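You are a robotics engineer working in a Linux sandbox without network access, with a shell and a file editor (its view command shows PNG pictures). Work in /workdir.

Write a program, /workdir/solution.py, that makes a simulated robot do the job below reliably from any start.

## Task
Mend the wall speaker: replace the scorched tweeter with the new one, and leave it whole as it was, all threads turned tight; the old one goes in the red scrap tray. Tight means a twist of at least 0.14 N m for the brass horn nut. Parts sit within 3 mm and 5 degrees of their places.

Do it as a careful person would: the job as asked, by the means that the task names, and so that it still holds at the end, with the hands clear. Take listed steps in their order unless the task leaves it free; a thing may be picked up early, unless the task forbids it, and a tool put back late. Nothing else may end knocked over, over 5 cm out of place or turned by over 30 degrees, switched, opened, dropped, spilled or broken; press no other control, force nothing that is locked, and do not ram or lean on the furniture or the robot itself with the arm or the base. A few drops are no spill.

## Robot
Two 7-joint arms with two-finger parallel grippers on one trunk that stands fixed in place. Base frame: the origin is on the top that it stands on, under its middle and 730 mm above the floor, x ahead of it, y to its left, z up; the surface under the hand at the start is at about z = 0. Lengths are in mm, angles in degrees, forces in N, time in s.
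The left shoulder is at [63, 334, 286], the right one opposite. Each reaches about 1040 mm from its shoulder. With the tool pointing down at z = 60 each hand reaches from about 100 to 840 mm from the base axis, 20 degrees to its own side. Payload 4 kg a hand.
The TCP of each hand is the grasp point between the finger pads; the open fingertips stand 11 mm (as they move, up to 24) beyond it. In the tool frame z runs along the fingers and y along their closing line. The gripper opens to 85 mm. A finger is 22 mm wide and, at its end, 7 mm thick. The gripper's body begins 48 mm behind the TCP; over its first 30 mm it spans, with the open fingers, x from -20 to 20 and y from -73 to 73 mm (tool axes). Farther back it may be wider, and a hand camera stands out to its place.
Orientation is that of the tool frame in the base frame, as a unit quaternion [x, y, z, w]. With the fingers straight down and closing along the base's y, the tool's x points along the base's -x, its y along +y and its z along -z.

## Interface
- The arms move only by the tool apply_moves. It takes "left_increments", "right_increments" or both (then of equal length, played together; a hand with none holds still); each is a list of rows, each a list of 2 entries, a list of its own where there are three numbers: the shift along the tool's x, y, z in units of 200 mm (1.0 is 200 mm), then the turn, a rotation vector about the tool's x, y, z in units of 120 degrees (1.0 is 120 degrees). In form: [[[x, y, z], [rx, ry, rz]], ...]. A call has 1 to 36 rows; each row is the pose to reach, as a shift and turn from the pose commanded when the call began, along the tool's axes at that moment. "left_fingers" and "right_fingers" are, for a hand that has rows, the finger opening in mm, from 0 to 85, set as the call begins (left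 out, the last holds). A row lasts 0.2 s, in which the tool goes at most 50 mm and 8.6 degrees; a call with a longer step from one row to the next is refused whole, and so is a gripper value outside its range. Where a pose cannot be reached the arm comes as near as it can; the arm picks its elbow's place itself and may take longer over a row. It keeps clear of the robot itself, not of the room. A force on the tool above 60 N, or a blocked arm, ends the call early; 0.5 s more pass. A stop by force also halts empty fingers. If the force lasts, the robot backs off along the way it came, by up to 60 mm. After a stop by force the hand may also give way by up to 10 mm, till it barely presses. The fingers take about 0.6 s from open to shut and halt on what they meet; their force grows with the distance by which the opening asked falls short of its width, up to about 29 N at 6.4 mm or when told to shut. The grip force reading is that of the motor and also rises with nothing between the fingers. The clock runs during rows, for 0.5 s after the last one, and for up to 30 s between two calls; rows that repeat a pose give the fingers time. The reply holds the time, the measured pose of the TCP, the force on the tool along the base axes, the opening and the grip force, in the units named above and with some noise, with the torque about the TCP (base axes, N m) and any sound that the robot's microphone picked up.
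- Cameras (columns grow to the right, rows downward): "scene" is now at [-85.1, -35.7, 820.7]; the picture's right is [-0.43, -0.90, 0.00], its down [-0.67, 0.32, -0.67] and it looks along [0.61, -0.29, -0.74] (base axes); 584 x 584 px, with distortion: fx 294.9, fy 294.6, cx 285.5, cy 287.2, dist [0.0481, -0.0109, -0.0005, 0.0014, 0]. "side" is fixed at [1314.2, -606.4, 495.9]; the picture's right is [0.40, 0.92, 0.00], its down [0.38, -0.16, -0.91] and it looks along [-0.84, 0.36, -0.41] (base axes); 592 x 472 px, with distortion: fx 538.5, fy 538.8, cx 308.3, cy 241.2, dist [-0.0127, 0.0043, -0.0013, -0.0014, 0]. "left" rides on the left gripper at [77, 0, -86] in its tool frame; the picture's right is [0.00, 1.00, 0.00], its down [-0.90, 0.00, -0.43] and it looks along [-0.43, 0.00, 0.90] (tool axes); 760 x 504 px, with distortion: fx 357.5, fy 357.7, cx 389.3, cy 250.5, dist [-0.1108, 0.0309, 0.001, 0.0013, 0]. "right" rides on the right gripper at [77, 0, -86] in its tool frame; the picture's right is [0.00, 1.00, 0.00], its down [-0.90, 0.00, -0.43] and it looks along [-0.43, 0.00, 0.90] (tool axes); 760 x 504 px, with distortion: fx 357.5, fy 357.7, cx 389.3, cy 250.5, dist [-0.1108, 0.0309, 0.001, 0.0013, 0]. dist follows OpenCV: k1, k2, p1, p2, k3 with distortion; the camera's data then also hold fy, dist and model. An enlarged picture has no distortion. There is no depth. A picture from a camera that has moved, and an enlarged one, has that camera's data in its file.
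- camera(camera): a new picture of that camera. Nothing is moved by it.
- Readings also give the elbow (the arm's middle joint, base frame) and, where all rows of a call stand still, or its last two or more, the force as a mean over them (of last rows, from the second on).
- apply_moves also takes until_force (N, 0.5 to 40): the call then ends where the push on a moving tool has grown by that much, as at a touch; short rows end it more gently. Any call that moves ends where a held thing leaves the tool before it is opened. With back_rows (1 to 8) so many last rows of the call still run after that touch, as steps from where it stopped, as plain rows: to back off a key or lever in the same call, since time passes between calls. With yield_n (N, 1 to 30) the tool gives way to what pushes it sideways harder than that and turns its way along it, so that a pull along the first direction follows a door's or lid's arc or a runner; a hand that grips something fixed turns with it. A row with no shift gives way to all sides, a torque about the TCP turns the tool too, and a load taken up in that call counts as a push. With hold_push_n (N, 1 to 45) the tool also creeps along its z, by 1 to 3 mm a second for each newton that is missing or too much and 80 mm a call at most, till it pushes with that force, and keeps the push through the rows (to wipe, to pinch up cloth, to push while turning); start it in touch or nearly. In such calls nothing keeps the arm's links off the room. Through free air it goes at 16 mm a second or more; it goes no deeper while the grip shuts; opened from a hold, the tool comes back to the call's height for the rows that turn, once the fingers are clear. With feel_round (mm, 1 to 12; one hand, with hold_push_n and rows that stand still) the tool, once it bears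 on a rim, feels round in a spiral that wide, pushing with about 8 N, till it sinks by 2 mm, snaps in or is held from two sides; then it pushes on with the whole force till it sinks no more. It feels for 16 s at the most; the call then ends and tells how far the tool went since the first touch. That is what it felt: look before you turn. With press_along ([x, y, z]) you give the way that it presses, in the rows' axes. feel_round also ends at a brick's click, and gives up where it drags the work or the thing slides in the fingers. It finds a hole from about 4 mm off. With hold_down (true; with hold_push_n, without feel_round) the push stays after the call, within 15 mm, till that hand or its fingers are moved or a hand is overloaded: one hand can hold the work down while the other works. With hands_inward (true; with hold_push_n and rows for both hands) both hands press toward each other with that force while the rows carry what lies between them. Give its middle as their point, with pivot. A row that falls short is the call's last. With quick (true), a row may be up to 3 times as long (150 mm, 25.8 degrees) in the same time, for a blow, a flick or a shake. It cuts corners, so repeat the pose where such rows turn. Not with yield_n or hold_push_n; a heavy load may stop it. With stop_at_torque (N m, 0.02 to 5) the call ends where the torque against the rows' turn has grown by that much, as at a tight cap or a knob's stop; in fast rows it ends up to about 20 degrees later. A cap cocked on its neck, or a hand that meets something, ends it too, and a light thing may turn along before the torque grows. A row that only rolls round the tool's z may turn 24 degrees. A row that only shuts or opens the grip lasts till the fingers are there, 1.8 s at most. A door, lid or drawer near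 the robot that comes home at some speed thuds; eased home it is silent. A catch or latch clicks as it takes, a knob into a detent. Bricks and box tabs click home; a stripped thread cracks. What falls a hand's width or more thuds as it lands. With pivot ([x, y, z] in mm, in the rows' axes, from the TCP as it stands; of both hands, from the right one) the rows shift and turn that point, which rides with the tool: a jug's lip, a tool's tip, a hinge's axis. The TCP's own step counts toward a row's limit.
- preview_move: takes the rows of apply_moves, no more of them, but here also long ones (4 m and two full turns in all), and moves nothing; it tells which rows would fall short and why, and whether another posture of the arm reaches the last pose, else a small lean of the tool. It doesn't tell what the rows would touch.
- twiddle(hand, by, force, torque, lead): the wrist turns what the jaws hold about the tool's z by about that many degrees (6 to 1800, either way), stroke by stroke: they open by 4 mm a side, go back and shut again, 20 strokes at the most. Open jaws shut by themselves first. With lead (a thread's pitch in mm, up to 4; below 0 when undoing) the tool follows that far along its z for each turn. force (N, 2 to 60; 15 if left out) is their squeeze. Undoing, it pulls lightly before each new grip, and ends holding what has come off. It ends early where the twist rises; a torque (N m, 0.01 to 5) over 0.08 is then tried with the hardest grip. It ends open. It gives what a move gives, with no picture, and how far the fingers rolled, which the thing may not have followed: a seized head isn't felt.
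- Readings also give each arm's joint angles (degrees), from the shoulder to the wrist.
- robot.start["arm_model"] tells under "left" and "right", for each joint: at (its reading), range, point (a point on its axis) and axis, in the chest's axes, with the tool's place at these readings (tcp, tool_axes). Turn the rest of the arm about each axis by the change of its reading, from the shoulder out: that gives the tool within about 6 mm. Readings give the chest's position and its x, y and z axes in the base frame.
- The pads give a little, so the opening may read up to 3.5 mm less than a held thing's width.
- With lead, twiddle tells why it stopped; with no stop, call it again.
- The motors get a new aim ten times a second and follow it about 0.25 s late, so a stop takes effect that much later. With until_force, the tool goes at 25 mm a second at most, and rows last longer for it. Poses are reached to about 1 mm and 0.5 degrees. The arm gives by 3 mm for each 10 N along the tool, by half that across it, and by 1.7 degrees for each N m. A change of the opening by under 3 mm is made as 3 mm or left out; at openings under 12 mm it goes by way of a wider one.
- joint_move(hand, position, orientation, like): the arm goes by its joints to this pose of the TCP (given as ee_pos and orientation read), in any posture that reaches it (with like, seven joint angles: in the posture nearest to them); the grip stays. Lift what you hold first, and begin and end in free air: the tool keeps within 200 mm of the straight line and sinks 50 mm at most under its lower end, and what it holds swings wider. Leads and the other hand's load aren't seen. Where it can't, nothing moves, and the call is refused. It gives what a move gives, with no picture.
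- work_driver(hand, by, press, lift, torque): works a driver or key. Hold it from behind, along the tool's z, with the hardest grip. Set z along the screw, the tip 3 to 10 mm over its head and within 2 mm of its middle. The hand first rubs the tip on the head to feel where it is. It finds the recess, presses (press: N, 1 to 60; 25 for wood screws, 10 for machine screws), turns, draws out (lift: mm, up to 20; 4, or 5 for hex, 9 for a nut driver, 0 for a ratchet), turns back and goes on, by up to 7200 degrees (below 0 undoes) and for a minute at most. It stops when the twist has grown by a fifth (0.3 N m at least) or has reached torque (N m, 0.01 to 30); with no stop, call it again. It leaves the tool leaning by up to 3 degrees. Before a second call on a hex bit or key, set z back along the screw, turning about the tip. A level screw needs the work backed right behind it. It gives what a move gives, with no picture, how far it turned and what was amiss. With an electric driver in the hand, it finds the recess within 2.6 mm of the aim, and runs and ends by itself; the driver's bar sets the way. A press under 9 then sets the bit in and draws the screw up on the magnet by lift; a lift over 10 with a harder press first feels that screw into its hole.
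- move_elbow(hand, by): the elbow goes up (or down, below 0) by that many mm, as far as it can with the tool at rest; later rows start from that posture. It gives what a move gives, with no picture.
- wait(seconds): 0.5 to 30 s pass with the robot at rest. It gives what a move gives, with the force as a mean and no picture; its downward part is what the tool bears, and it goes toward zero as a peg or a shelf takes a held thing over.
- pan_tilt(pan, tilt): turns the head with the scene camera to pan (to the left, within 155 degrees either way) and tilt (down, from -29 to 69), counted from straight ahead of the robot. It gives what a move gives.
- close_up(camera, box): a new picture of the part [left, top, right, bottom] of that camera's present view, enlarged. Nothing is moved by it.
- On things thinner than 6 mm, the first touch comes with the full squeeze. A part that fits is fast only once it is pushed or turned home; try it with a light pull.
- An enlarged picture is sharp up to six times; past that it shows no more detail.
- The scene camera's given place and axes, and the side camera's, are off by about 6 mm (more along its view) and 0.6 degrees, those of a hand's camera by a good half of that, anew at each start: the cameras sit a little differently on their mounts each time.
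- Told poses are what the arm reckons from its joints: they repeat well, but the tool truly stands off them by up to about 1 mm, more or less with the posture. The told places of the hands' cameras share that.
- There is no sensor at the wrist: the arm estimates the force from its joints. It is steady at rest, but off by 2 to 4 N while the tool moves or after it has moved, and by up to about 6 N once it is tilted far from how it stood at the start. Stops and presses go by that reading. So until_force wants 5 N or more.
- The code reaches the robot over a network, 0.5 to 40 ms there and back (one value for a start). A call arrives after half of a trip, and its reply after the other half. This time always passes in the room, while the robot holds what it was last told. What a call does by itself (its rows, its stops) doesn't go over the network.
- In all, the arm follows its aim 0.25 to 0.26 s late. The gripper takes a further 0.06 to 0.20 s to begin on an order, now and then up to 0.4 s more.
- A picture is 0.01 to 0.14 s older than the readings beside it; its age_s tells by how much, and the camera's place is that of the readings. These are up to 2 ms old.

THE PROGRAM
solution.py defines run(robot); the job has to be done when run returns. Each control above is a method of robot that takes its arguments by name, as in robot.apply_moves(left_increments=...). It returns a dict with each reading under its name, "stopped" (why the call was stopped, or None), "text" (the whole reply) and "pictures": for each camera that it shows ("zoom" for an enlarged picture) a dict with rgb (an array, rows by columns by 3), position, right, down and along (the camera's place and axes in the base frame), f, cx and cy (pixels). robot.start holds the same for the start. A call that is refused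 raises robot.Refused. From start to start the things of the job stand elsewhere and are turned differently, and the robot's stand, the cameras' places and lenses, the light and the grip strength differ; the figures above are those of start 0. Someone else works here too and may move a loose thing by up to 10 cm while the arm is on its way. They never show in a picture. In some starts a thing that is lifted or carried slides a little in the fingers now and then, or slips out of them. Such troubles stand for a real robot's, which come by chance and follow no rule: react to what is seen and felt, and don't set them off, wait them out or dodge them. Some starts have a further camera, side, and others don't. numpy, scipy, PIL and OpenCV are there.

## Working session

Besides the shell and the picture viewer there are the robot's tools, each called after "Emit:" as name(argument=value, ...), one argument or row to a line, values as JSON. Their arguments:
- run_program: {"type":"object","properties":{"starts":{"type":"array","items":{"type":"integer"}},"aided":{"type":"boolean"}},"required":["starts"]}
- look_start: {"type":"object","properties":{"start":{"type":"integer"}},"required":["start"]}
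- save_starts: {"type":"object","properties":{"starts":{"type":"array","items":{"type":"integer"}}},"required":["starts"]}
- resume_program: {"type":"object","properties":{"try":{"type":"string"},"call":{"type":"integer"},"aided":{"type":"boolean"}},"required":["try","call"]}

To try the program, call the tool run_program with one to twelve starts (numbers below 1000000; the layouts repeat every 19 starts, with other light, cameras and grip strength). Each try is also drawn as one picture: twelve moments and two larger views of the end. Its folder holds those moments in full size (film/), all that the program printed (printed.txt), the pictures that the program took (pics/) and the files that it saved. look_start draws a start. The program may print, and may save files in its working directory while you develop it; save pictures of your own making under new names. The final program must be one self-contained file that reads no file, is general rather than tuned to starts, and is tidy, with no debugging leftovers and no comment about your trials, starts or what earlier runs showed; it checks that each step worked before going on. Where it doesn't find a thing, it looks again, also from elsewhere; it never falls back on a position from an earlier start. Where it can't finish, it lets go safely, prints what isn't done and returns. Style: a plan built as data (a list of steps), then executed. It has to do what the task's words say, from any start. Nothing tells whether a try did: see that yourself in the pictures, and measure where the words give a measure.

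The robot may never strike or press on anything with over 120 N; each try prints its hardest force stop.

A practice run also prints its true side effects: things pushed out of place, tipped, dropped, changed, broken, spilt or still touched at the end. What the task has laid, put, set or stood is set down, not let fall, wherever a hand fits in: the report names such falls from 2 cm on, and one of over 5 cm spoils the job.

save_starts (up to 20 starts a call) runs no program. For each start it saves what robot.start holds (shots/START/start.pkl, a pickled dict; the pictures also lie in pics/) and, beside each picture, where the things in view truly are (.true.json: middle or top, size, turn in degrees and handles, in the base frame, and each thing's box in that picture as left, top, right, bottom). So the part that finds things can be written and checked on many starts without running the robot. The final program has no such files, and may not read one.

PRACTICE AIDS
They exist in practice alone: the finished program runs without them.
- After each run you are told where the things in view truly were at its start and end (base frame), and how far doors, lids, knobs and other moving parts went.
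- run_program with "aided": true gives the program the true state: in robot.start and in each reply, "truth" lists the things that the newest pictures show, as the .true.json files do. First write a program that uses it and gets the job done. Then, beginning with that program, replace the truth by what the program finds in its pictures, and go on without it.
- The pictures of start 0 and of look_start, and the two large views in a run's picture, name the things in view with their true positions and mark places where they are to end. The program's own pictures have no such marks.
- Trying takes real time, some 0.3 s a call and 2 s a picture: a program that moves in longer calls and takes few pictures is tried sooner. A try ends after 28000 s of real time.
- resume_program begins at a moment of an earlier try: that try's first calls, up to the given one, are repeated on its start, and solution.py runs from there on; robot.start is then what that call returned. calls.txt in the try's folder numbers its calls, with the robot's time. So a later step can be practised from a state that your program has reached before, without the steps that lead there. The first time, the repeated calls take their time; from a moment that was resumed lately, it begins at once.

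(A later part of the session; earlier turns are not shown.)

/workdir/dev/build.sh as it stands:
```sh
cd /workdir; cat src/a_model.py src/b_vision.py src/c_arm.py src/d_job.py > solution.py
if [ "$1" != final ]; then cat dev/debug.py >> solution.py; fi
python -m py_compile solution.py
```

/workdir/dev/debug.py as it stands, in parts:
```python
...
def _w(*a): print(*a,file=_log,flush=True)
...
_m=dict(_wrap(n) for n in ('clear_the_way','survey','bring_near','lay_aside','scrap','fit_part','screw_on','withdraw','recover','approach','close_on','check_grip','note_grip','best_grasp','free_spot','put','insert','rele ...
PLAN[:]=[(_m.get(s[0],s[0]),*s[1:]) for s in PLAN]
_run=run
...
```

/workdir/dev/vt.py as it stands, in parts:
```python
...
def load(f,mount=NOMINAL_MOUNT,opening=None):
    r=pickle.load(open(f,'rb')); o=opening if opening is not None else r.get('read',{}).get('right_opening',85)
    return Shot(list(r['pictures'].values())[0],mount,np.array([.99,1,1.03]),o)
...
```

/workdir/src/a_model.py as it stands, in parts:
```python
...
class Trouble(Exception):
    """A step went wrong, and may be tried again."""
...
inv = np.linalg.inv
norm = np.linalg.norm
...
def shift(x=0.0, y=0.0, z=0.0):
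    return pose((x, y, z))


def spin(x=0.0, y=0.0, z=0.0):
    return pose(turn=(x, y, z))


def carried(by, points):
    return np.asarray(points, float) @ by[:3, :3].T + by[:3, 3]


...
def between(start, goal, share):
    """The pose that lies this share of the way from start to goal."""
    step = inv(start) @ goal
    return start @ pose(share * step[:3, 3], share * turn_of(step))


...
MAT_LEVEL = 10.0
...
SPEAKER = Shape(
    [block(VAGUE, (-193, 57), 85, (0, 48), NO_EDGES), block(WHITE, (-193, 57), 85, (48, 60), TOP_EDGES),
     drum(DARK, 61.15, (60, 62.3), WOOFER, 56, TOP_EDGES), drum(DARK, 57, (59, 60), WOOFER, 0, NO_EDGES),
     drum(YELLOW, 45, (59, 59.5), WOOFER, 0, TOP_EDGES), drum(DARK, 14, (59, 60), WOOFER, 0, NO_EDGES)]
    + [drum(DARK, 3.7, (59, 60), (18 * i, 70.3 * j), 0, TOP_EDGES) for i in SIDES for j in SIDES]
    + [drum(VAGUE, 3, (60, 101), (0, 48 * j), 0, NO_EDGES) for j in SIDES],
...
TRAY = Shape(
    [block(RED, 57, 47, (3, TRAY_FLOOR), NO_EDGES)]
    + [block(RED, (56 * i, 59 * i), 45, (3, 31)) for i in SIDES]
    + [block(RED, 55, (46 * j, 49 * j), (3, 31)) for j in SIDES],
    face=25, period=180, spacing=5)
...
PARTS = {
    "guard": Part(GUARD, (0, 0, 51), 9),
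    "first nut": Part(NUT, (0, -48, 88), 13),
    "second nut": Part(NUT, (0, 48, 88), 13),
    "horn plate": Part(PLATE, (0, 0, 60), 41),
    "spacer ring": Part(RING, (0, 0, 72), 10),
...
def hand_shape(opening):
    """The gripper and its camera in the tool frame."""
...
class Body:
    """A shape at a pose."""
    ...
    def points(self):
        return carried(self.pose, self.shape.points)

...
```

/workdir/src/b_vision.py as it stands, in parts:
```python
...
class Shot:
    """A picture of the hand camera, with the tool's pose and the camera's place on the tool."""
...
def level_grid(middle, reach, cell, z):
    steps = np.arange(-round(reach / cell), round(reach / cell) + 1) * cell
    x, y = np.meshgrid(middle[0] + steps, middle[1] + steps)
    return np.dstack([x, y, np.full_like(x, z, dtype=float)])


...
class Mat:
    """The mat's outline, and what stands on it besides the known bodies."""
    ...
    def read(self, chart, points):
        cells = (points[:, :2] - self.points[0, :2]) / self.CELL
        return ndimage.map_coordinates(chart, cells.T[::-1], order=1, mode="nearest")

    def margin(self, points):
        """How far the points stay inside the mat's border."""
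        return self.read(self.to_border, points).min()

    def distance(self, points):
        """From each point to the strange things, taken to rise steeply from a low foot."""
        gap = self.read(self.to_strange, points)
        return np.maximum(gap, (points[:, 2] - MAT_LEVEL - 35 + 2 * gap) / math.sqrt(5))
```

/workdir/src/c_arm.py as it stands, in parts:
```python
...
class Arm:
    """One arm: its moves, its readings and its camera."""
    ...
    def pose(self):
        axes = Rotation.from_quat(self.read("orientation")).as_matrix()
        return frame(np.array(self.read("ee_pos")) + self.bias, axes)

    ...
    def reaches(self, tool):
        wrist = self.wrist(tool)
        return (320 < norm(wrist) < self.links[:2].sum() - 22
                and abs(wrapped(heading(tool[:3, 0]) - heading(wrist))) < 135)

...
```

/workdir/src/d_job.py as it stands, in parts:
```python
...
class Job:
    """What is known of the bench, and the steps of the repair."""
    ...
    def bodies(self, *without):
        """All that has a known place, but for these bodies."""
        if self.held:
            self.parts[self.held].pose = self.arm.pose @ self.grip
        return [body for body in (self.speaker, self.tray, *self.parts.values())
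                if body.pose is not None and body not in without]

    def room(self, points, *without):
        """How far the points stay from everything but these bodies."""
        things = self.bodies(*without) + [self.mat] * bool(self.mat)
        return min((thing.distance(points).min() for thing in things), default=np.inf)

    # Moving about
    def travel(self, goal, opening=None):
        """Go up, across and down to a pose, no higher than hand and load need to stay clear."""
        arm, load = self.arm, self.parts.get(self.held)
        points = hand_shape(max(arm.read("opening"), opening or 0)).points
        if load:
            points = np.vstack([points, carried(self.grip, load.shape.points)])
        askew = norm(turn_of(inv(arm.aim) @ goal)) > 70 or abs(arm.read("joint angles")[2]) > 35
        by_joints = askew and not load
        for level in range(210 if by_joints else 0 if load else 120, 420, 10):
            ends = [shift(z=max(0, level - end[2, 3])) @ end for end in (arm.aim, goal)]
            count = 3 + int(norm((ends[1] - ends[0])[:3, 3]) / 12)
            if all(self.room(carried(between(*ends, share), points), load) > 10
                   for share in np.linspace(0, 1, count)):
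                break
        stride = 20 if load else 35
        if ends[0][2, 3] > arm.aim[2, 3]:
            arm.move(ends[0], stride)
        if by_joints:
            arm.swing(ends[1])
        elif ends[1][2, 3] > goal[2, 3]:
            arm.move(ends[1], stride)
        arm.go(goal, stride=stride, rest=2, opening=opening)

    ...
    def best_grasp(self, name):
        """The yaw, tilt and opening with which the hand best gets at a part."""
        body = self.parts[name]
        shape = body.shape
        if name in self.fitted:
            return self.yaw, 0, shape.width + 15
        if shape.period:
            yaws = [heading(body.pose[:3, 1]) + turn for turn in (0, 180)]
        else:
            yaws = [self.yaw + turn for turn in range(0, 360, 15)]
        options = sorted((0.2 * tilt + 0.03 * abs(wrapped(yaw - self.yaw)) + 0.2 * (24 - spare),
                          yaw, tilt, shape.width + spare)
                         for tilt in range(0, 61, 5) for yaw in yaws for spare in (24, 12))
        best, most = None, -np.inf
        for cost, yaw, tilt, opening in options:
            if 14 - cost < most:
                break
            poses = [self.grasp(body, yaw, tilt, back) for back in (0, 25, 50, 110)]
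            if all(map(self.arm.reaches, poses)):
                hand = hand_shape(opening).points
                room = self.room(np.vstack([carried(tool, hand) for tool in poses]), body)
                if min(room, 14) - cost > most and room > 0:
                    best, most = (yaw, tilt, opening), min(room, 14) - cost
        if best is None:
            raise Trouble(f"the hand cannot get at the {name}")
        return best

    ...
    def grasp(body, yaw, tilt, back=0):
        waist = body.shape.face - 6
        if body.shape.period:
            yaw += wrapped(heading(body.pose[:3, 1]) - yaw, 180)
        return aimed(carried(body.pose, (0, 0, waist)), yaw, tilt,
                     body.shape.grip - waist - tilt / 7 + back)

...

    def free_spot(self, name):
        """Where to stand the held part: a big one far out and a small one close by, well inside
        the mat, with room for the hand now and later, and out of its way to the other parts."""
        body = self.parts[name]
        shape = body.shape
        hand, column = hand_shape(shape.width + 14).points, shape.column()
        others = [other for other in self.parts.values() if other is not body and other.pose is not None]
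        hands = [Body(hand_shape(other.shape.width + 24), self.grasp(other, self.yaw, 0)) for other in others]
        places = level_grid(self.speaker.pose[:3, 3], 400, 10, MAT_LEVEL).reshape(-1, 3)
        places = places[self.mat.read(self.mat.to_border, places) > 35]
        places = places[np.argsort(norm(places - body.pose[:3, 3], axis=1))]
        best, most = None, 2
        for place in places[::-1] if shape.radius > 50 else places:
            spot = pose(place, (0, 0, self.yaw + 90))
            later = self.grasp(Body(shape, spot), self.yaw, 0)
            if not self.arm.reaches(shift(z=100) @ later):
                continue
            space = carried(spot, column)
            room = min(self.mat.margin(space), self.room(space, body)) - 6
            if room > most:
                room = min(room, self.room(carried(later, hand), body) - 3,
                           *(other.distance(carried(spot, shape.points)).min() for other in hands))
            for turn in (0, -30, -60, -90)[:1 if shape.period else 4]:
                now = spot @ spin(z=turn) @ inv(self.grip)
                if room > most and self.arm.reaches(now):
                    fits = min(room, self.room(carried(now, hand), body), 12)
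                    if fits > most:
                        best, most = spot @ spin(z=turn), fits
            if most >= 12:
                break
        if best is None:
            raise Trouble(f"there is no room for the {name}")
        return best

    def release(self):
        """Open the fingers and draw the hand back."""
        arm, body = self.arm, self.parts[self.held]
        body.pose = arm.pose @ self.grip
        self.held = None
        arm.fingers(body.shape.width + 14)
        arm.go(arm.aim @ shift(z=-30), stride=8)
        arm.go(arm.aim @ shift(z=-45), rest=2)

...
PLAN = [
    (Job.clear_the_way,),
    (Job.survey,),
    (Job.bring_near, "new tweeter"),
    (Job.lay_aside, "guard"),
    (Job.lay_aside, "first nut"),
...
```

View /workdir/pics/park.png

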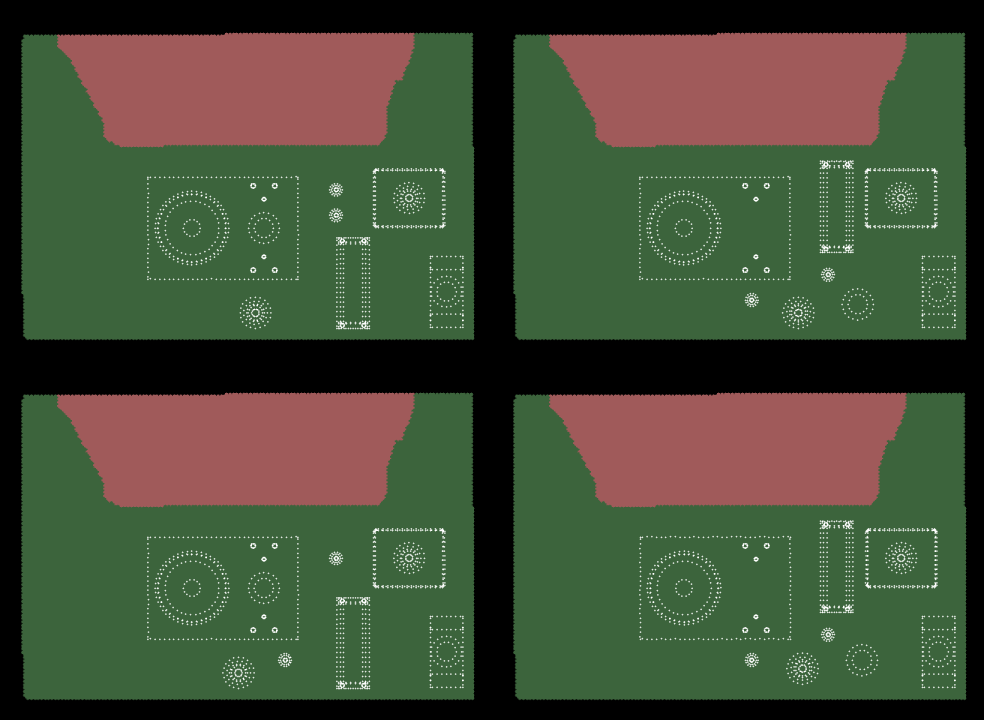

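```bash
cd /workdir && python - <<'E'
p='src/d_job.py'; s=open(p).read()
a=s.index('    def free_spot'); b=s.index('    def release')
s=s[:a]+'''    def free_spot(self, name):
        """Where to stand the held part: a big one far out and a small one close by, well inside
        the mat, with room for the hand now and later, and out of its way to the other parts."""
        body = self.parts[name]
        shape = body.shape
        hand, column = hand_shape(shape.width + 14).points, shape.column()
        hands = [Body(hand_shape(other.shape.width + 14), self.grasp(other, self.yaw, 0))
                 for other in self.parts.values() if other is not body and other.pose is not None]
        places = level_grid(self.speaker.pose[:3, 3], 400, 7, MAT_LEVEL).reshape(-1, 3)
        places = places[self.mat.inside(places) > 40]
        places = places[self.gaps(places, body) > shape.width / 2 + 10]
        places = places[np.argsort(norm(places - body.pose[:3, 3], axis=1))]
        big = shape.radius > 50
        best, most = None, 2
        for place in places[::-1] if big else places:
            spot = pose(place, (0, 0, self.yaw + 90))
            space, later = carried(spot, column), self.grasp(Body(shape, spot), self.yaw, 0)
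            room = min(self.mat.inside(space).min(), 8 if big else 14)
            for gaps in (lambda: self.gaps(space, body), lambda: self.gaps(carried(later, hand), body),
                         lambda: np.array([other.distance(carried(spot, shape.points)) for other in hands])):
                room = room if room <= most else min(room, gaps().min())
            if room <= most or not self.arm.reaches(shift(z=100) @ later):
                continue
            for turn in (0,) if shape.period else (0, -30, -60, -90):
                now = spot @ spin(z=turn) @ inv(self.grip)
                fits = min(room, self.gaps(carried(now, hand), body).min())
                if fits > most and self.arm.reaches(now):
                    best, most = spot @ spin(z=turn), fits
        if best is None:
            raise Trouble(f"there is no room for the {name}")
        return best

'''+s[b:]
s=s.replace('''    def room(self, points, *without):
        """How far the points stay from everything but these bodies."""
        things = self.bodies(*without) + [self.mat] * bool(self.mat)
        return min((thing.distance(points).min() for thing in things), default=np.inf)
''','''    def gaps(self, points, *without):
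        """How far each point stays from everything but these bodies."""
        things = self.bodies(*without) + [self.mat] * bool(self.mat)
        return np.min([points[:, 2] + 100] + [thing.distance(points) for thing in things], axis=0)
''')
s=s.replace("self.room(carried(between(*ends, share), points), load) > 10","self.gaps(carried(between(*ends, share), points), load).min() > 10")
s=s.replace("room = self.room(np.vstack([carried(tool, hand) for tool in poses]), body)","room = self.gaps(np.vstack([carried(tool, hand) for tool in poses]), body).min()")
open(p,'w').write(s)
p='src/b_vision.py'; s=open(p).read()
s=s.replace('''    def margin(self, points):
        """How far the points stay inside the mat's border."""
        return self.read(self.to_border, points).min()
''','''    def inside(self, points):
        """How far each point lies inside the mat's border."""
        return self.read(self.to_border, points)
''')
open(p,'w').write(s)
E
grep -n "self.room\|\.margin" src/*; python dev/park.py 0 2 5 11 1 3 4 6 8 15 16 17
```

```text
0 | new t t10 y-15 (-14,-143,0) 1.0s | guard t0 y0 (306,-98,0) 2.9s | first t0 y0 (59,-118,0) 0.4s | secon t0 y0 (118,49,0) 0.9s | horn  t0 y0 (202,-113,0) 6.0s | space t0 y0 (143,-24,0) 0.6s
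   again [(0, 0, 78), (0, 0, 45.5), (45, 0, 45.5), (0, 0, 78), (0, 0, 76), (0, 0, 76)]
2 | new t t40 y-60 (74,-143,-90) 6.3s | guard t0 y0 (306,-98,0) 2.9s | first t0 y0 (0,-118,0) 0.3s | secon t0 y0 (118,49,0) 0.8s | horn  t0 y0 (202,-113,0) 5.9s | space t0 y0 (143,-24,0) 0.7s
   again [(0, 0, 78), (0, 0, 45.5), (45, 0, 45.5), (0, 0, 78), (0, 0, 76), (0, 0, 76)]
5 | new t t5 y0 (-44,-143,0) 0.3s | guard t0 y0 (306,-98,0) 3.1s | first t0 y0 (29,-118,0) 0.4s | secon t0 y0 (118,49,0) 0.9s | horn  t0 y0 (202,-113,0) 6.9s | space t0 y0 (143,-24,0) 0.8s
   again [(0, 0, 78), (0, 0, 45.5), (45, 0, 45.5), (0, 0, 78), (0, 0, 76), (0, 0, 76)]
11 | new t t20 y-45 (74,-143,-89) 8.9s | guard t0 y0 (306,-98,0) 3.4s | first t0 y0 (0,-118,0) 0.3s | secon t0 y0 (118,49,0) 1.0s | horn  t0 y0 (202,-113,0) 6.2s | space t0 y0 (143,-24,0) 0.7s
   again [(0, 0, 78), (0, 0, 45.5), (45, 0, 45.5), (0, 0, 78), (0, 0, 76), (0, 0, 76)]
1 | new t t35 y-60 (74,-143,-89) 6.2s | guard t0 y0 (306,-98,0) 3.0s | first t0 y0 (0,-118,0) 0.3s | secon t0 y0 (118,49,0) 0.9s | horn  t0 y0 (202,-113,0) 6.1s | space t0 y0 (143,-24,0) 0.7s
   again [(0, 0, 78), (0, 0, 45.5), (45, 0, 45.5), (0, 0, 78), (0, 0, 76), (0, 0, 76)]
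3 | new t t10 y-90 (-14,-143,0) 5.6s | guard t0 y0 (306,-98,0) 3.0s | first t0 y0 (59,-118,0) 0.5s | secon t0 y0 (118,49,0) 0.8s | horn  t0 y0 (202,-113,0) 6.0s | space t0 y0 (143,-24,0) 0.7s
   again [(0, 0, 78), (0, 0, 45.5), (45, 0, 45.5), (0, 0, 78), (0, 0, 76), (0, 0, 76)]
4 | new t t25 y-60 (74,-143,-90) 6.0s | guard t0 y0 (306,-98,0) 2.9s | first t0 y0 (0,-118,0) 0.3s | secon t0 y0 (118,49,0) 0.8s | horn  t0 y0 (202,-113,0) 6.0s | space t0 y0 (143,-24,0) 0.7s
   again [(0, 0, 78), (0, 0, 45.5), (45, 0, 45.5), (0, 0, 78), (0, 0, 76), (0, 0, 76)]
6 | new t t35 y-60 (74,-143,-90) 6.2s | guard t0 y0 (306,-98,0) 3.1s | first t0 y0 (0,-118,0) 0.3s | secon t0 y0 (118,49,0) 0.9s | horn  t0 y0 (202,-113,0) 6.0s | space t0 y0 (143,-24,0) 0.7s
   again [(0, 0, 78), (0, 0, 45.5), (45, 0, 45.5), (0, 0, 78), (0, 0, 76), (0, 0, 76)]
8 | new t t15 y-60 (79,-138,-90) 7.0s | guard t0 y0 (306,-98,0) 3.1s | first t0 y0 (0,-118,0) 0.3s | secon t0 y0 (118,49,0) 0.9s | horn  t0 y0 (202,-113,0) 6.2s | space t0 y0 (143,-24,0) 0.8s
   again [(0, 0, 78), (0, 0, 45.5), (45, 0, 45.5), (0, 0, 78), (0, 0, 76), (0, 0, 76)]
15 | new t t35 y-60 (74,-143,-90) 6.8s | guard t0 y0 (306,-98,0) 3.1s | first t0 y0 (0,-118,0) 0.3s | secon t0 y0 (118,49,0) 0.9s | horn  t0 y0 (202,-113,0) 6.3s | space t0 y0 (143,-24,0) 0.7s
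   again [(0, 0, 78), (0, 0, 45.5), (45, 0, 45.5), (0, 0, 78), (0, 0, 76), (0, 0, 76)]
16 | new t t20 y-45 (74,-143,-90) 7.1s | guard t0 y0 (306,-98,0) 3.2s | first t0 y0 (0,-118,0) 0.3s | secon t0 y0 (118,49,0) 0.9s | horn  t0 y0 (202,-113,0) 6.2s | space t0 y0 (143,-24,0) 0.7s
   again [(0, 0, 78), (0, 0, 45.5), (45, 0, 45.5), (0, 0, 78), (0, 0, 76), (0, 0, 76)]
17 | new t t35 y-45 (74,-143,-90) 7.1s | guard t0 y0 (306,-98,0) 2.9s | first t0 y0 (0,-118,0) 0.3s | secon t0 y0 (118,49,0) 0.8s | horn  t0 y0 (202,-113,0) 5.7s | space t0 y0 (143,-24,0) 0.7s
   again [(0, 0, 78), (0, 0, 45.5), (45, 0, 45.5), (0, 0, 78), (0, 0, 76), (0, 0, 76)]
```

View /workdir/pics/park.png

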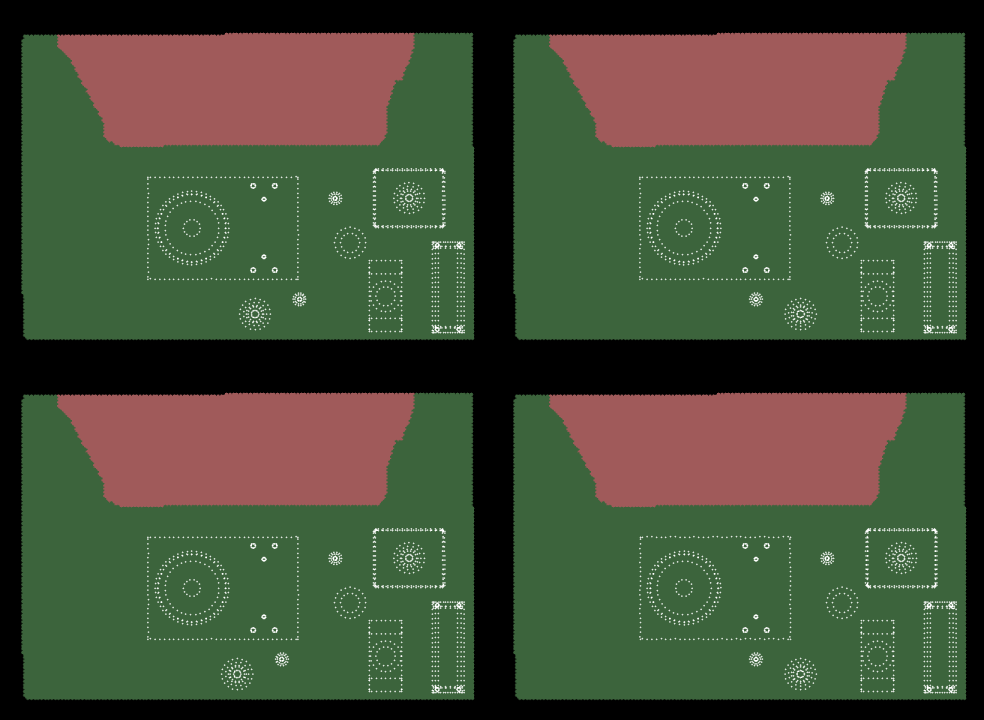

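```bash
cd /workdir && python - <<'E'
p='src/d_job.py'; s=open(p).read()
s=s.replace('''        big = shape.radius > 50
        best, most = None, 2
        for place in places[::-1] if big else places:
''','''        places, enough = (places[::-1], 8) if shape.radius > 50 else (places, 14)
        best, most = None, 2
        for place in places:
''')
s=s.replace("room = min(self.mat.inside(space).min(), 8 if big else 14)","room = min(self.mat.inside(space).min(), enough)")
s=s.replace('''                    best, most = spot @ spin(z=turn), fits
        if best is None:''','''                    best, most = spot @ spin(z=turn), fits
            if most == enough:
                break
        if best is None:''')
open(p,'w').write(s)
p='dev/debug.py'; s=open(p).read()
a=s.index("PLAN[:]=")
s=s[:a]+'''def _save(job,i):
    d=dict(i=i,call=_st['call'],pic=_st['pic'],speaker=job.speaker.pose,tray=job.tray.pose,parts={n:b.pose for n,b in job.parts.items()},mat=None if job.mat is None else job.mat.__dict__,
      rest={k:v for k,v in job.__dict__.items() if k not in('arm','idle_arm','speaker','tray','parts','mat')},
      arm={k:v for k,v in job.arm.__dict__.items() if k not in('robot','whole_view','reply')},view=job.arm.whole_view and {k:v for k,v in job.arm.whole_view.__dict__.items() if k!='hand'},reply={k:v for k,v in job.arm.reply.items() if k!='pictures'})
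    pickle.dump(d,open('state_%02d_c%d.pkl'%(i,_st['call']),'wb'))
def _restore(self,robot):
    d=pickle.load(open(RESUME,'rb')); self.__dict__.update(d['rest']); _st.update(call=d['call'],pic=d['pic'],job=self)
    self.arm=Arm.__new__(Arm); self.arm.__dict__.update(d['arm']); self.arm.robot=robot; self.arm.reply=d['reply']
    self.arm.whole_view=Shot.__new__(Shot); self.arm.whole_view.__dict__.update(d['view'])
    self.speaker,self.tray=Body(SPEAKER,d['speaker']),Body(TRAY,d['tray']); self.parts={n:Body(PARTS[n].shape,p) for n,p in d['parts'].items()}
    self.mat=Mat.__new__(Mat); self.mat.__dict__.update(d['mat'])
def _step(i,f):
    def g(job,*a):
        if i>1: _save(job,i)
        _w('=== step',i,'call',_st['call']); return f(job,*a)
    g.__name__=f.__name__; return g
PLAN[:]=[(_step(i,_m.get(s[0],s[0])),*s[1:]) for i,s in enumerate(PLAN)]
RESUME=None
STEPS=None
#OPTIONS
if RESUME:
    Job.__init__=_restore; PLAN[:]=PLAN[pickle.load(open(RESUME,'rb'))['i']:]
if STEPS: PLAN[:]=PLAN[:STEPS]
_run=run
def run(robot):
    t=time.time()
    try: _run(robot)
    except BaseException: print(traceback.format_exc()[-1500:])
    pickle.dump(_st['fits'],open('fits.pkl','wb')); print('real s',int(time.time()-t))
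'''
open(p,'w').write(s)
open('dev/build.sh','w').write('''cd /workdir; cat src/a_model.py src/b_vision.py src/c_arm.py src/d_job.py > solution.py
if [ "$1" != final ]; then python - "$1" <<'X' >> solution.py
import sys
print(open('/workdir/dev/debug.py').read().replace('#OPTIONS',sys.argv[1]))
X
fi
python -m py_compile solution.py
''')
E
sh dev/build.sh; tail -20 solution.py | head -8
```

```text
    self.mat=Mat.__new__(Mat); self.mat.__dict__.update(d['mat'])
def _step(i,f):
    def g(job,*a):
        if i>1: _save(job,i)
        _w('=== step',i,'call',_st['call']); return f(job,*a)
    g.__name__=f.__name__; return g
PLAN[:]=[(_step(i,_m.get(s[0],s[0])),*s[1:]) for i,s in enumerate(PLAN)]
RESUME=None
```

Emit:
run_program(
  starts=[0,2],
)

```text
start 0: the program ran to its end; ended at 77 s after 32 calls; force stops 0; side effects: horn driver is still touched; horn guard is still touched; horn driver does not stay where it was left; picture: runs/017_start0/film.png
truly, at the start (base frame, mm): new tweeter middle [801.0, -387.0, 29.0], turned 81.0 degrees; tweeter spacer ring middle [615.0, -406.0, 88.0], turned 135.0 degrees; horn plate middle [615.0, -406.0, 90.0], turned 135.0 degrees; brass horn nut middle [649.0, -372.0, 110.0], turned 135.0 degrees; brass horn nut middle [581.0, -440.0, 110.0], turned 135.0 degrees; tweeter guard middle [615.0, -406.0, 98.0], turned 135.0 degrees; scorched tweeter middle [615.0, -406.0, 73.0], turned 135.0 degrees; horn scrap top [408.0, -271.0, 14.0], turned 135.0 degrees; speaker leaflet middle [466.0, -595.0, 173.0], turned 135.0 degrees; repair work board middle [581.0, -479.0, 20.0], turned 135.0 degrees; red scrap tray middle [408.0, -271.0, 25.0], turned 135.0 degrees; wall speaker middle [663.0,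 -454.0, 61.0], turned 135.0 degrees
truly, at the end (base frame, mm): new tweeter middle [729.0, -318.0, 44.0], turned 97.0 degrees; tweeter spacer ring middle [615.0, -406.0, 88.0], turned 135.0 degrees; horn plate middle [615.0, -406.0, 90.0], turned 135.0 degrees; brass horn nut middle [649.0, -372.0, 110.0], turned 135.0 degrees; brass horn nut middle [581.0, -440.0, 110.0], turned 135.0 degrees; tweeter guard middle [606.0, -398.0, 105.0], turned 135.0 degrees; scorched tweeter middle [615.0, -406.0, 73.0], turned 135.0 degrees; horn scrap top [408.0, -271.0, 14.0], turned 135.0 degrees; wall speaker middle [663.0, -454.0, 61.0], turned 135.0 degrees; repair work board middle [581.0, -479.0, 20.0], turned 135.0 degrees; red scrap tray middle [408.0, -271.0, 25.0], turned 135.0 degrees; speaker leaflet middle [466.0, -595.0, 173.0], turned 135.0 degrees; clip microphone box middle [444.0, 484.0, 16.0], turned 49.0 degrees
bring near new tweeter: the hand did not arrive: out of reach
Not done: bring near new tweeter; lay aside guard; lay aside first nut; lay aside second nut; lay aside horn plate; lay aside spacer ring; scrap old tweeter; fit part new tweeter; fit part spacer ring; fit part horn plate; screw on first nut; screw on second nut; fit part guard; withdraw
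real s 51

start 2: the program ran to its end; ended at 673 s after 135 calls; force stops 0; side effects: horn plate is still touched; picture: runs/017_start2/film.png
truly, at the start (base frame, mm): new tweeter middle [910.0, -657.0, 29.0], turned 5.0 degrees; tweeter spacer ring middle [615.0, -406.0, 88.0], turned 135.0 degrees; horn plate middle [615.0, -406.0, 90.0], turned 135.0 degrees; brass horn nut middle [649.0, -372.0, 110.0], turned 135.0 degrees; brass horn nut middle [581.0, -440.0, 110.0], turned 135.0 degrees; tweeter guard middle [615.0, -406.0, 98.0], turned 135.0 degrees; scorched tweeter middle [615.0, -406.0, 73.0], turned 135.0 degrees; horn scrap top [408.0, -271.0, 14.0], turned 135.0 degrees; red scrap tray middle [408.0, -271.0, 25.0], turned 135.0 degrees; speaker leaflet middle [466.0, -595.0, 173.0], turned 135.0 degrees; repair work board middle [581.0, -479.0, 20.0], turned 135.0 degrees
truly, at the end (base frame, mm): new tweeter middle [663.0, -252.0, 29.0], turned -24.0 degrees; tweeter spacer ring middle [614.0, -406.0, 88.0], turned 135.0 degrees; horn plate middle [552.0, -184.0, 35.0], turned 134.0 degrees; brass horn nut middle [698.0, -322.0, 22.0], turned 133.0 degrees; brass horn nut middle [497.0, -358.0, 22.0], turned 113.0 degrees; tweeter guard middle [468.0, -119.0, 47.0], turned 135.0 degrees; scorched tweeter middle [614.0, -406.0, 73.0], turned 135.0 degrees; horn scrap top [408.0, -271.0, 14.0], turned 135.0 degrees; red scrap tray middle [408.0, -271.0, 25.0], turned 135.0 degrees; wall speaker middle [663.0, -454.0, 61.0], turned 135.0 degrees; repair work board middle [581.0, -479.0, 20.0], turned 135.0 degrees; speaker leaflet middle [464.0, -596.0, 173.0], turned 136.0 degrees; clip microphone box middle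 [444.0, 484.0, 16.0], turned 49.0 degrees
lay aside horn plate: the horn plate did not come to stand
Not done: lay aside horn plate; lay aside spacer ring; scrap old tweeter; fit part new tweeter; fit part spacer ring; fit part horn plate; screw on first nut; screw on second nut; fit part guard; withdraw
real s 582
```

```bash
cd /workdir; cat > dev/lg.sh <<'E'
#!/bin/sh
# lg.sh run [fits]
f=/workdir/runs/$1/log.txt
if [ -n "$2" ]; then cat $f; else grep -v '      fit' $f; fi | sed -e 's/stopped in row/row/; s/(right hand): the force on the tool changed.*/touch/; s/apply r //; s/right_fingers/fing/; s/until_force/uf/' | cut -c1-170
E
chmod +x dev/lg.sh; dev/lg.sh 017_start0 f | tail -22; echo; dev/lg.sh 017_start2 f | tail -28; dev/lg.sh 017_start2 | sed -n 20,62p
```

```text
  c26 PIC 9 zoom 1.0
      fit new tweeter p9 [-118.0 -144.7 10.0 y-135.1 t0.0 0.0] d [-0.12 -0.19  0.  ] [0. 0. 0.] sup 0.89 146 free 110001
> close_on new tweeter
  c27 t71 [-117.2 -142.1 46.7 y-104.9 t10.1 -0.0] o51.6 F [0.1, 1.1, 0.3] q3 0 q7 39 {'fing': 0.0}  
> note_grip
  c28 PIC 10 zoom 1.6
      fit new tweeter p10 [-117.9 -144.7 10.0 y-14.9 t-0.0 0.0] d [0.08 0.05 0.  ] [-0. -0. -0.] sup 0.80 111 free 110001
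      fit new tweeter p10 [-118.0 -144.8 10.4 y-14.9 t-0.1 0.1] d [-0.   -0.15  0.42] [ 0.08  0.12 -0.  ] sup 0.88 122 free 111111
     grip [-3.48  0.07 36.78] lean 10.1 seen [-3.27  0.08 36.39]
  c29 t73 [-117.1 -142.3 58.4 y-105.0 t10.1 -0.1] o51.6 F [0.0, 0.6, -1.7] q3 0 q7 38 {'uf': 8}  
> free_spot new tweeter
      [-15.0 -143.5 10.0 y0.0 t0.0 0.0]
> put
  c30 t76 [-17.7 -141.2 63.9 y-89.2 t9.8 -0.8] o51.6 F [9.4, -3.4, -1.0] q3 -4 q7 50   heard: pop
> check_grip
  c31 PIC 11 zoom 1.6
      fit new tweeter p11 [-17.4 -144.2 27.5 y1.0 t0.7 0.4] d [ 0.03 -0.01  0.1 ] [ 0.08 -0.1  -0.  ] sup 0.84 108 free 111111
     grip [-3.48  0.07 36.78] lean 10.1 seen [-3.27  0.08 36.39]
  c32 t77 [-18.8 -140.5 61.7 y-89.3 t9.5 -0.6] o51.6 F [7.7, -4.0, 4.9] q3 -4 q7 50   
!  put Trouble('the hand did not arrive: out of reach')
!  lay_aside Trouble('the hand did not arrive: out of reach')
!  bring_near Trouble('the hand did not arrive: out of reach')

      fit speaker p33 [0.1 -0.0 10.0 y0.0 t0.0 0.0] d [ 0.06 -0.01  0.  ] [0.   0.   0.03] sup 0.94 113 free 110001
> close_on horn plate
  c126 t652 [-0.2 1.1 108.6 y-90.1 t-0.1 0.2] o54.0 F [0.9, -1.5, 0.0] q3 -11 q7 45 {'fing': 0.0}  
> note_grip
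  c127 PIC 34 zoom 1.0
      fit horn plate p34 [0.0 0.3 70.0 y-0.0 t-0.0 0.0] d [0.02 0.3  0.  ] [ 0.    0.   -0.01] sup 0.68 75 free 110001
      fit horn plate p34 [0.9 1.2 71.5 y-0.7 t1.0 2.0] d [0.91 0.9  1.47] [ 1.98 -1.   -0.71] sup 0.57 63 free 111111
      fit horn plate p34 [0.9 1.2 71.5 y-0.7 t1.0 2.0] d [ 0.91 -5.99  2.13] [-13.01  -1.1   -0.57] sup 0.57 63 free 111111
      fit horn plate p34 [-0.5 1.2 71.5 y0.6 t-0.1 1.9] d [-0.51  7.75  2.63] [16.93  0.01  0.58] sup 0.57 62 free 111111
      fit horn plate p34 [0.0 -9.1 69.6 y-0.0 t-0.0 -0.3] d [  0.01 -24.    10.18] [-35.32   0.01  -0.04] sup 0.43 50 free 111111
      fit horn plate p34 [-0.0 -13.9 76.7 y-0.1 t-0.0 -37.0] d [-0.06  0.58  2.35] [-2.04  0.1  -0.1 ] sup 0.28 15 free 111111
     grip [ 0.83 -0.35 38.38] lean 0.2 seen [-0.07 -1.25 36.91]
  c128 t657 [-0.1 0.4 157.0 y-90.1 t0.0 0.3] o54.0 F [0.2, 0.6, -2.0] q3 -12 q7 46 {'uf': 8}  
> free_spot horn plate
      [202.7 -114.2 10.0 y0.0 t0.0 0.0]
> put
  c129 t664 [0.1 0.6 159.7 y-90.1 t-0.1 0.2] o54.0 F [0.3, -0.3, -1.6] q3 -12 q7 46   
  c130 t667 [202.1 -113.0 159.4 y-90.1 t-0.1 0.3] o54.0 F [0.7, -0.6, -2.0] q3 -13 q7 21   
  c131 t670 [201.2 -113.6 65.6 y-90.1 t0.2 0.4] o50.8 F [1.3, -1.0, 5.2] q3 -11 q7 19   
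> check_grip
  c132 PIC 35 zoom 1.0
      fit horn plate p35 [206.5 -115.5 14.0 y0.2 t13.3 -0.3] d [  3.84  -2.06 -14.98] [ -1.97 -12.48   1.16] sup 0.73 153 free 111111
     grip [ 2.88 -4.24 53.35] lean 12.8 seen [ 1.51 -5.38 51.87]
  c133 t671 [209.7 -113.2 70.7 y-91.5 t-1.9 13.0] o50.8 F [2.0, 0.4, -1.2] q3 0 q7 3   
  c134 t672 [209.5 -113.3 70.1 y-91.5 t-1.8 12.9] o50.8 F [1.7, -0.1, -0.4] q3 0 q7 4 {'uf': 5} STOP row 3 touch
  c135 t674 [209.5 -113.3 70.1 y-91.5 t-1.8 12.9] o50.8 F [1.5, -0.1, -0.3] q3 0 q7 4 {'uf': 5} STOP row 3 touch
!  put Trouble('the horn plate did not come to stand')
!  lay_aside Trouble('the horn plate did not come to stand')
  c16 t48 [-0.4 0.2 209.6 y90.3 t0.2 0.2] o85.2 F [1.0, -0.3, -0.2] q3 0 q7 -126   
  c17 PIC 5 zoom 1.0
  c18 t58 joint r [-19.9 0.4 209.9 y-90.2 t-0.1 0.2] o85.2 F [2.9, -0.4, 0.4] q3 0 q7 53   
  c19 t59 [-19.9 0.4 209.9 y-90.2 t-0.1 0.2] o85.2 F [2.8, -0.4, 0.4] q3 0 q7 53   
  c20 PIC 6 zoom 1.0
     mount [-2.77 -1.39  5.75] balance [1.   0.99 1.02] speaker [ 614.05 -405.45   10.  ] bias [-0.77  0.54  0.06]
=== step 2 call 20
> bring_near new tweeter
> best_grasp new tweeter
      (345.066374854634, 40, 76)
> lay_aside new tweeter
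> approach new tweeter
> best_grasp new tweeter
      (345.066374854634, 40, 76)
  c21 t66 joint r [-324.9 4.7 209.9 y-149.8 t40.0 -0.2] o85.2 F [2.1, 0.3, -0.2] q3 -4 q7 12   
  c22 t68 [-324.9 4.3 115.9 y-150.3 t40.0 -0.1] o76.0 F [3.0, -0.2, -1.0] q3 -5 q7 13 {'fing': 76.0}  
  c23 PIC 7 zoom 1.0
  c24 t69 [-362.5 -16.9 64.0 y-150.3 t40.0 -0.1] o76.0 F [2.3, -0.2, 0.1] q3 -4 q7 12   
  c25 PIC 8 zoom 1.0
  c26 t70 [-363.2 -17.3 63.2 y-150.3 t40.0 -0.1] o76.0 F [2.4, -0.1, -0.7] q3 -4 q7 12   
  c27 t74 [-379.5 -27.6 39.7 y-150.3 t40.0 -0.1] o76.0 F [2.8, 0.8, -0.2] q3 -3 q7 12 {'uf': 6}  
  c28 PIC 9 zoom 1.0
> close_on new tweeter
  c29 t75 [-379.6 -27.3 39.6 y-149.9 t40.1 -0.1] o51.6 F [2.9, 0.8, 0.5] q3 -4 q7 12 {'fing': 0.0}  
> note_grip
  c30 PIC 10 zoom 1.4
     grip [-13.84  -0.26  27.  ] lean 40.1 seen [-14.05  -0.36  26.77]
  c31 t78 [-380.1 -27.7 51.6 y-150.0 t40.0 -0.0] o51.6 F [1.5, -1.0, -1.9] q3 -3 q7 12 {'uf': 8}  
> free_spot new tweeter
      [74.1 -143.6 10.0 y-90.0 t0.0 0.0]
> put
  c32 t86 [-379.6 -28.0 157.1 y-149.9 t40.0 -0.1] o51.6 F [1.3, 0.3, -1.7] q3 -3 q7 10   
  c33 t92 [81.0 -143.3 160.2 y179.8 t40.0 -0.3] o51.6 F [1.9, 1.3, -1.4] q3 55 q7 -61   
  c34 t94 [80.9 -143.0 54.9 y179.8 t39.8 -0.3] o51.6 F [1.4, -0.4, -0.9] q3 50 q7 -65   
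> check_grip
  c35 PIC 11 zoom 1.4
     grip [-13.08  -0.39  29.65] lean 35.1 seen [-13.31  -0.49  29.43]
  c36 t96 [81.3 -143.1 49.4 y-179.9 t35.0 0.0] o51.6 F [2.2, -0.3, -0.7] q3 45 q7 -61   
  c37 t97 [80.3 -143.3 41.0 y179.9 t35.0 -0.0] o51.6 F [1.6, 0.0, -2.4] q3 45 q7 -62 {'uf': 5} STOP row 6 touch
  c38 t99 [80.7 -143.3 40.5 y179.8 t35.3 -0.1] o51.6 F [1.6, 0.0, -2.1] q3 45 q7 -62 {'uf': 5} STOP row 3 touch
> release
  c39 t100 [80.6 -143.4 40.6 y179.8 t35.2 -0.2] o66.4 F [1.6, -0.4, -1.0] q3 45 q7 -62 {'fing': 66.0}  
  c40 t101 [97.8 -142.7 65.1 y180.0 t35.2 -0.2] o66.4 F [0.8, 0.8, 0.2] q3 47 q7 -62   
```

View /workdir/runs/017_start0/film.png

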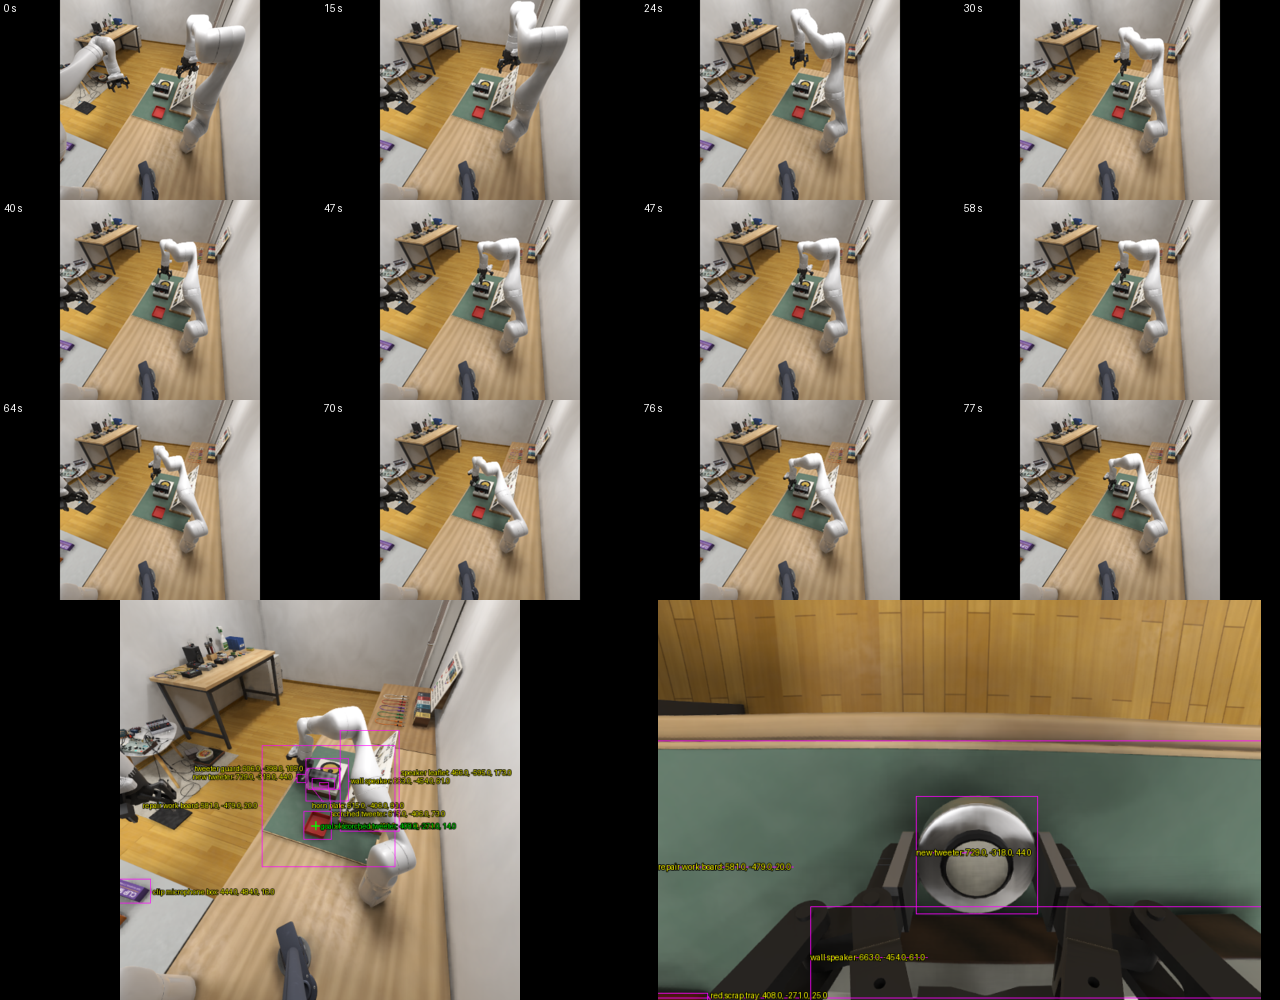

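View /workdir/runs/017_start2/film.png

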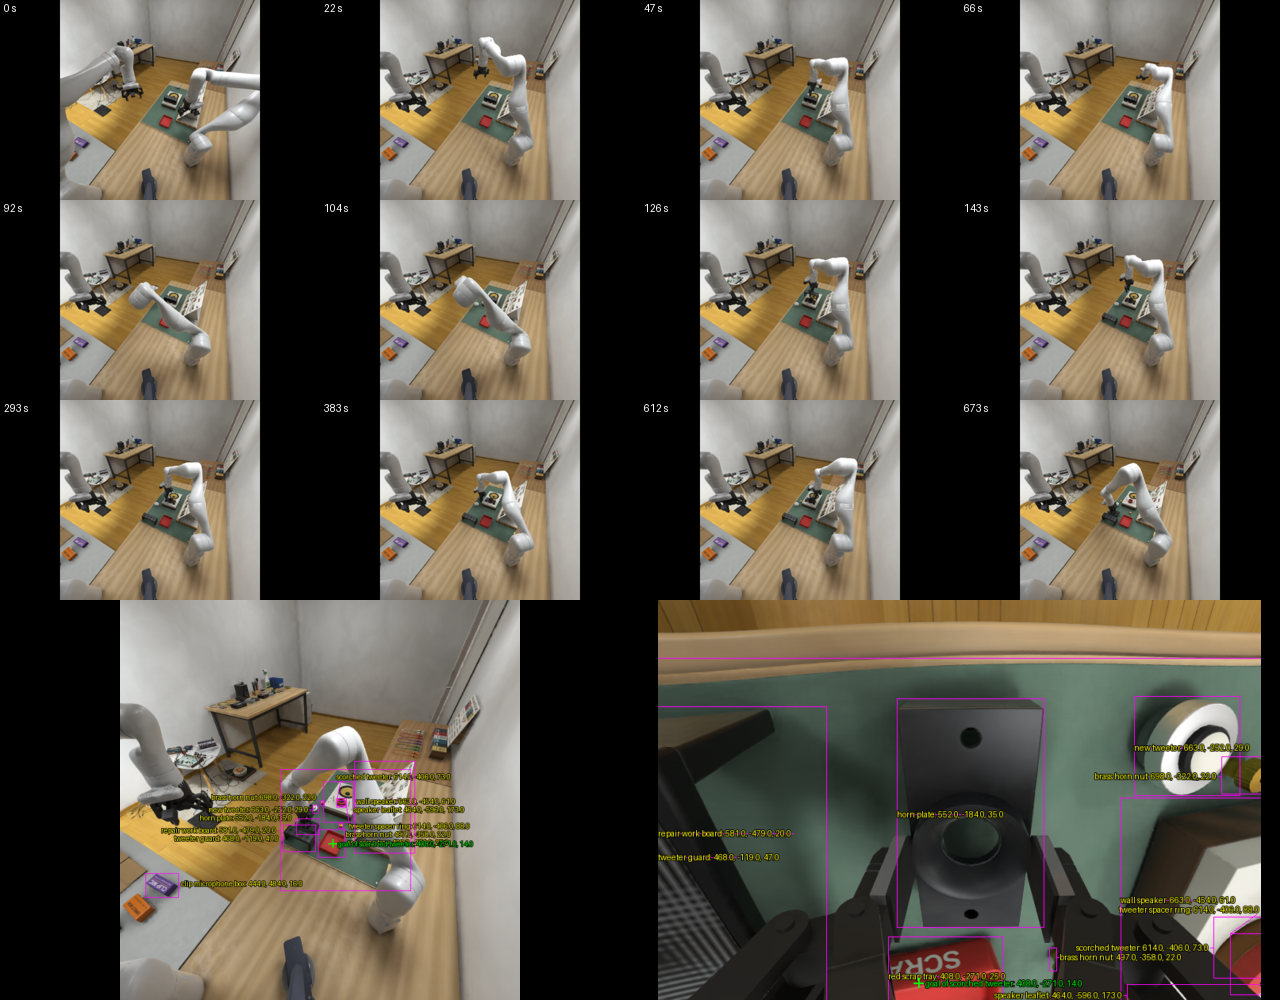

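```bash
cd /workdir && ls runs/017_start0/film runs/017_start2/pics | tr '\n' ' '; dev/lg.sh 017_start2 | grep -A1 -E "grip |close_on" | grep -E "grip \[|close_on"; python - <<'E'
from PIL import Image
import glob
f=sorted(glob.glob('/workdir/runs/017_start0/film/*'))
print(Image.open(f[-1]).size)
E
```

```text
runs/017_start0/film: 00_0s.png 01_15s.png 02_24s.png 03_30s.png 04_40s.png 05_47s.png 06_47s.png 07_58s.png 08_64s.png 09_70s.png 10_76s.png 11_77s.png  runs/017_start2/pics: 000_left.json 000_left.png 000_right.json 000_right.png 000_scene.json 000_scene.png 000_side.json 000_side.png 008_right.json 008_right.png 011_right.json 011_right.png 013_right.json 013_right.png 017_right.json 017_right.png 022_right.json 022_right.png 026_right.json 026_right.png 030_right.json 030_right.png 032_right.json 032_right.png 036_right.json 036_right.png 038_zoom.json 038_zoom.png 045_zoom.json 045_zoom.png 053_right.json 053_right.png 059_right.json 059_right.png 061_right.json 061_right.png 065_right.json 065_right.png 067_right.json 067_right.png 073_right.json 073_right.png 081_right.json 081_right.png 084_right.json 084_right.png 086_right.json 086_right.png 092_right.json 092_right.png 101_zoom.json 101_zoom.png 105_zoom.json 105_zoom.png 113_right.json 113_right.png 115_right.json 115_right.png 117_right.json 117_right.png 120_right.json 120_right.png 129_zoom.json 129_zoom.png 133_zoom.json 133_zoom.png 140_right.json 140_right.png 142_right.json 142_right.png 144_right.json 144_right.png 151_right.json 151_right.png 153_right.json 153_right.png 158_right.json 158_right.png > close_on new tweeter
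     grip [-13.84  -0.26  27.  ] lean 40.1 seen [-14.05  -0.36  26.77]
     grip [-13.08  -0.39  29.65] lean 35.1 seen [-13.31  -0.49  29.43]
> close_on guard
     grip [-0.25 -0.19 75.15] lean 0.1 seen [-0.29  0.1  75.31]
     grip [-0.25 -0.19 75.15] lean 0.1 seen [-0.29  0.1  75.31]
> close_on first nut
     grip [ 0.68 -0.16 35.83] lean 0.8 seen [-0.68 -0.45 36.14]
     grip [ 0.68 -0.16 35.83] lean 0.8 seen [-0.68 -0.45 36.14]
> close_on second nut
     grip [-1.74 -0.86 35.82] lean 1.5 seen [-1.56  0.02 34.59]
     grip [-1.31 -0.95 38.2 ] lean 1.6 seen [-1.24  0.03 36.98]
> close_on horn plate
     grip [ 0.83 -0.35 38.38] lean 0.2 seen [-0.07 -1.25 36.91]
     grip [ 2.88 -4.24 53.35] lean 12.8 seen [ 1.51 -5.38 51.87]
(640, 400)
```

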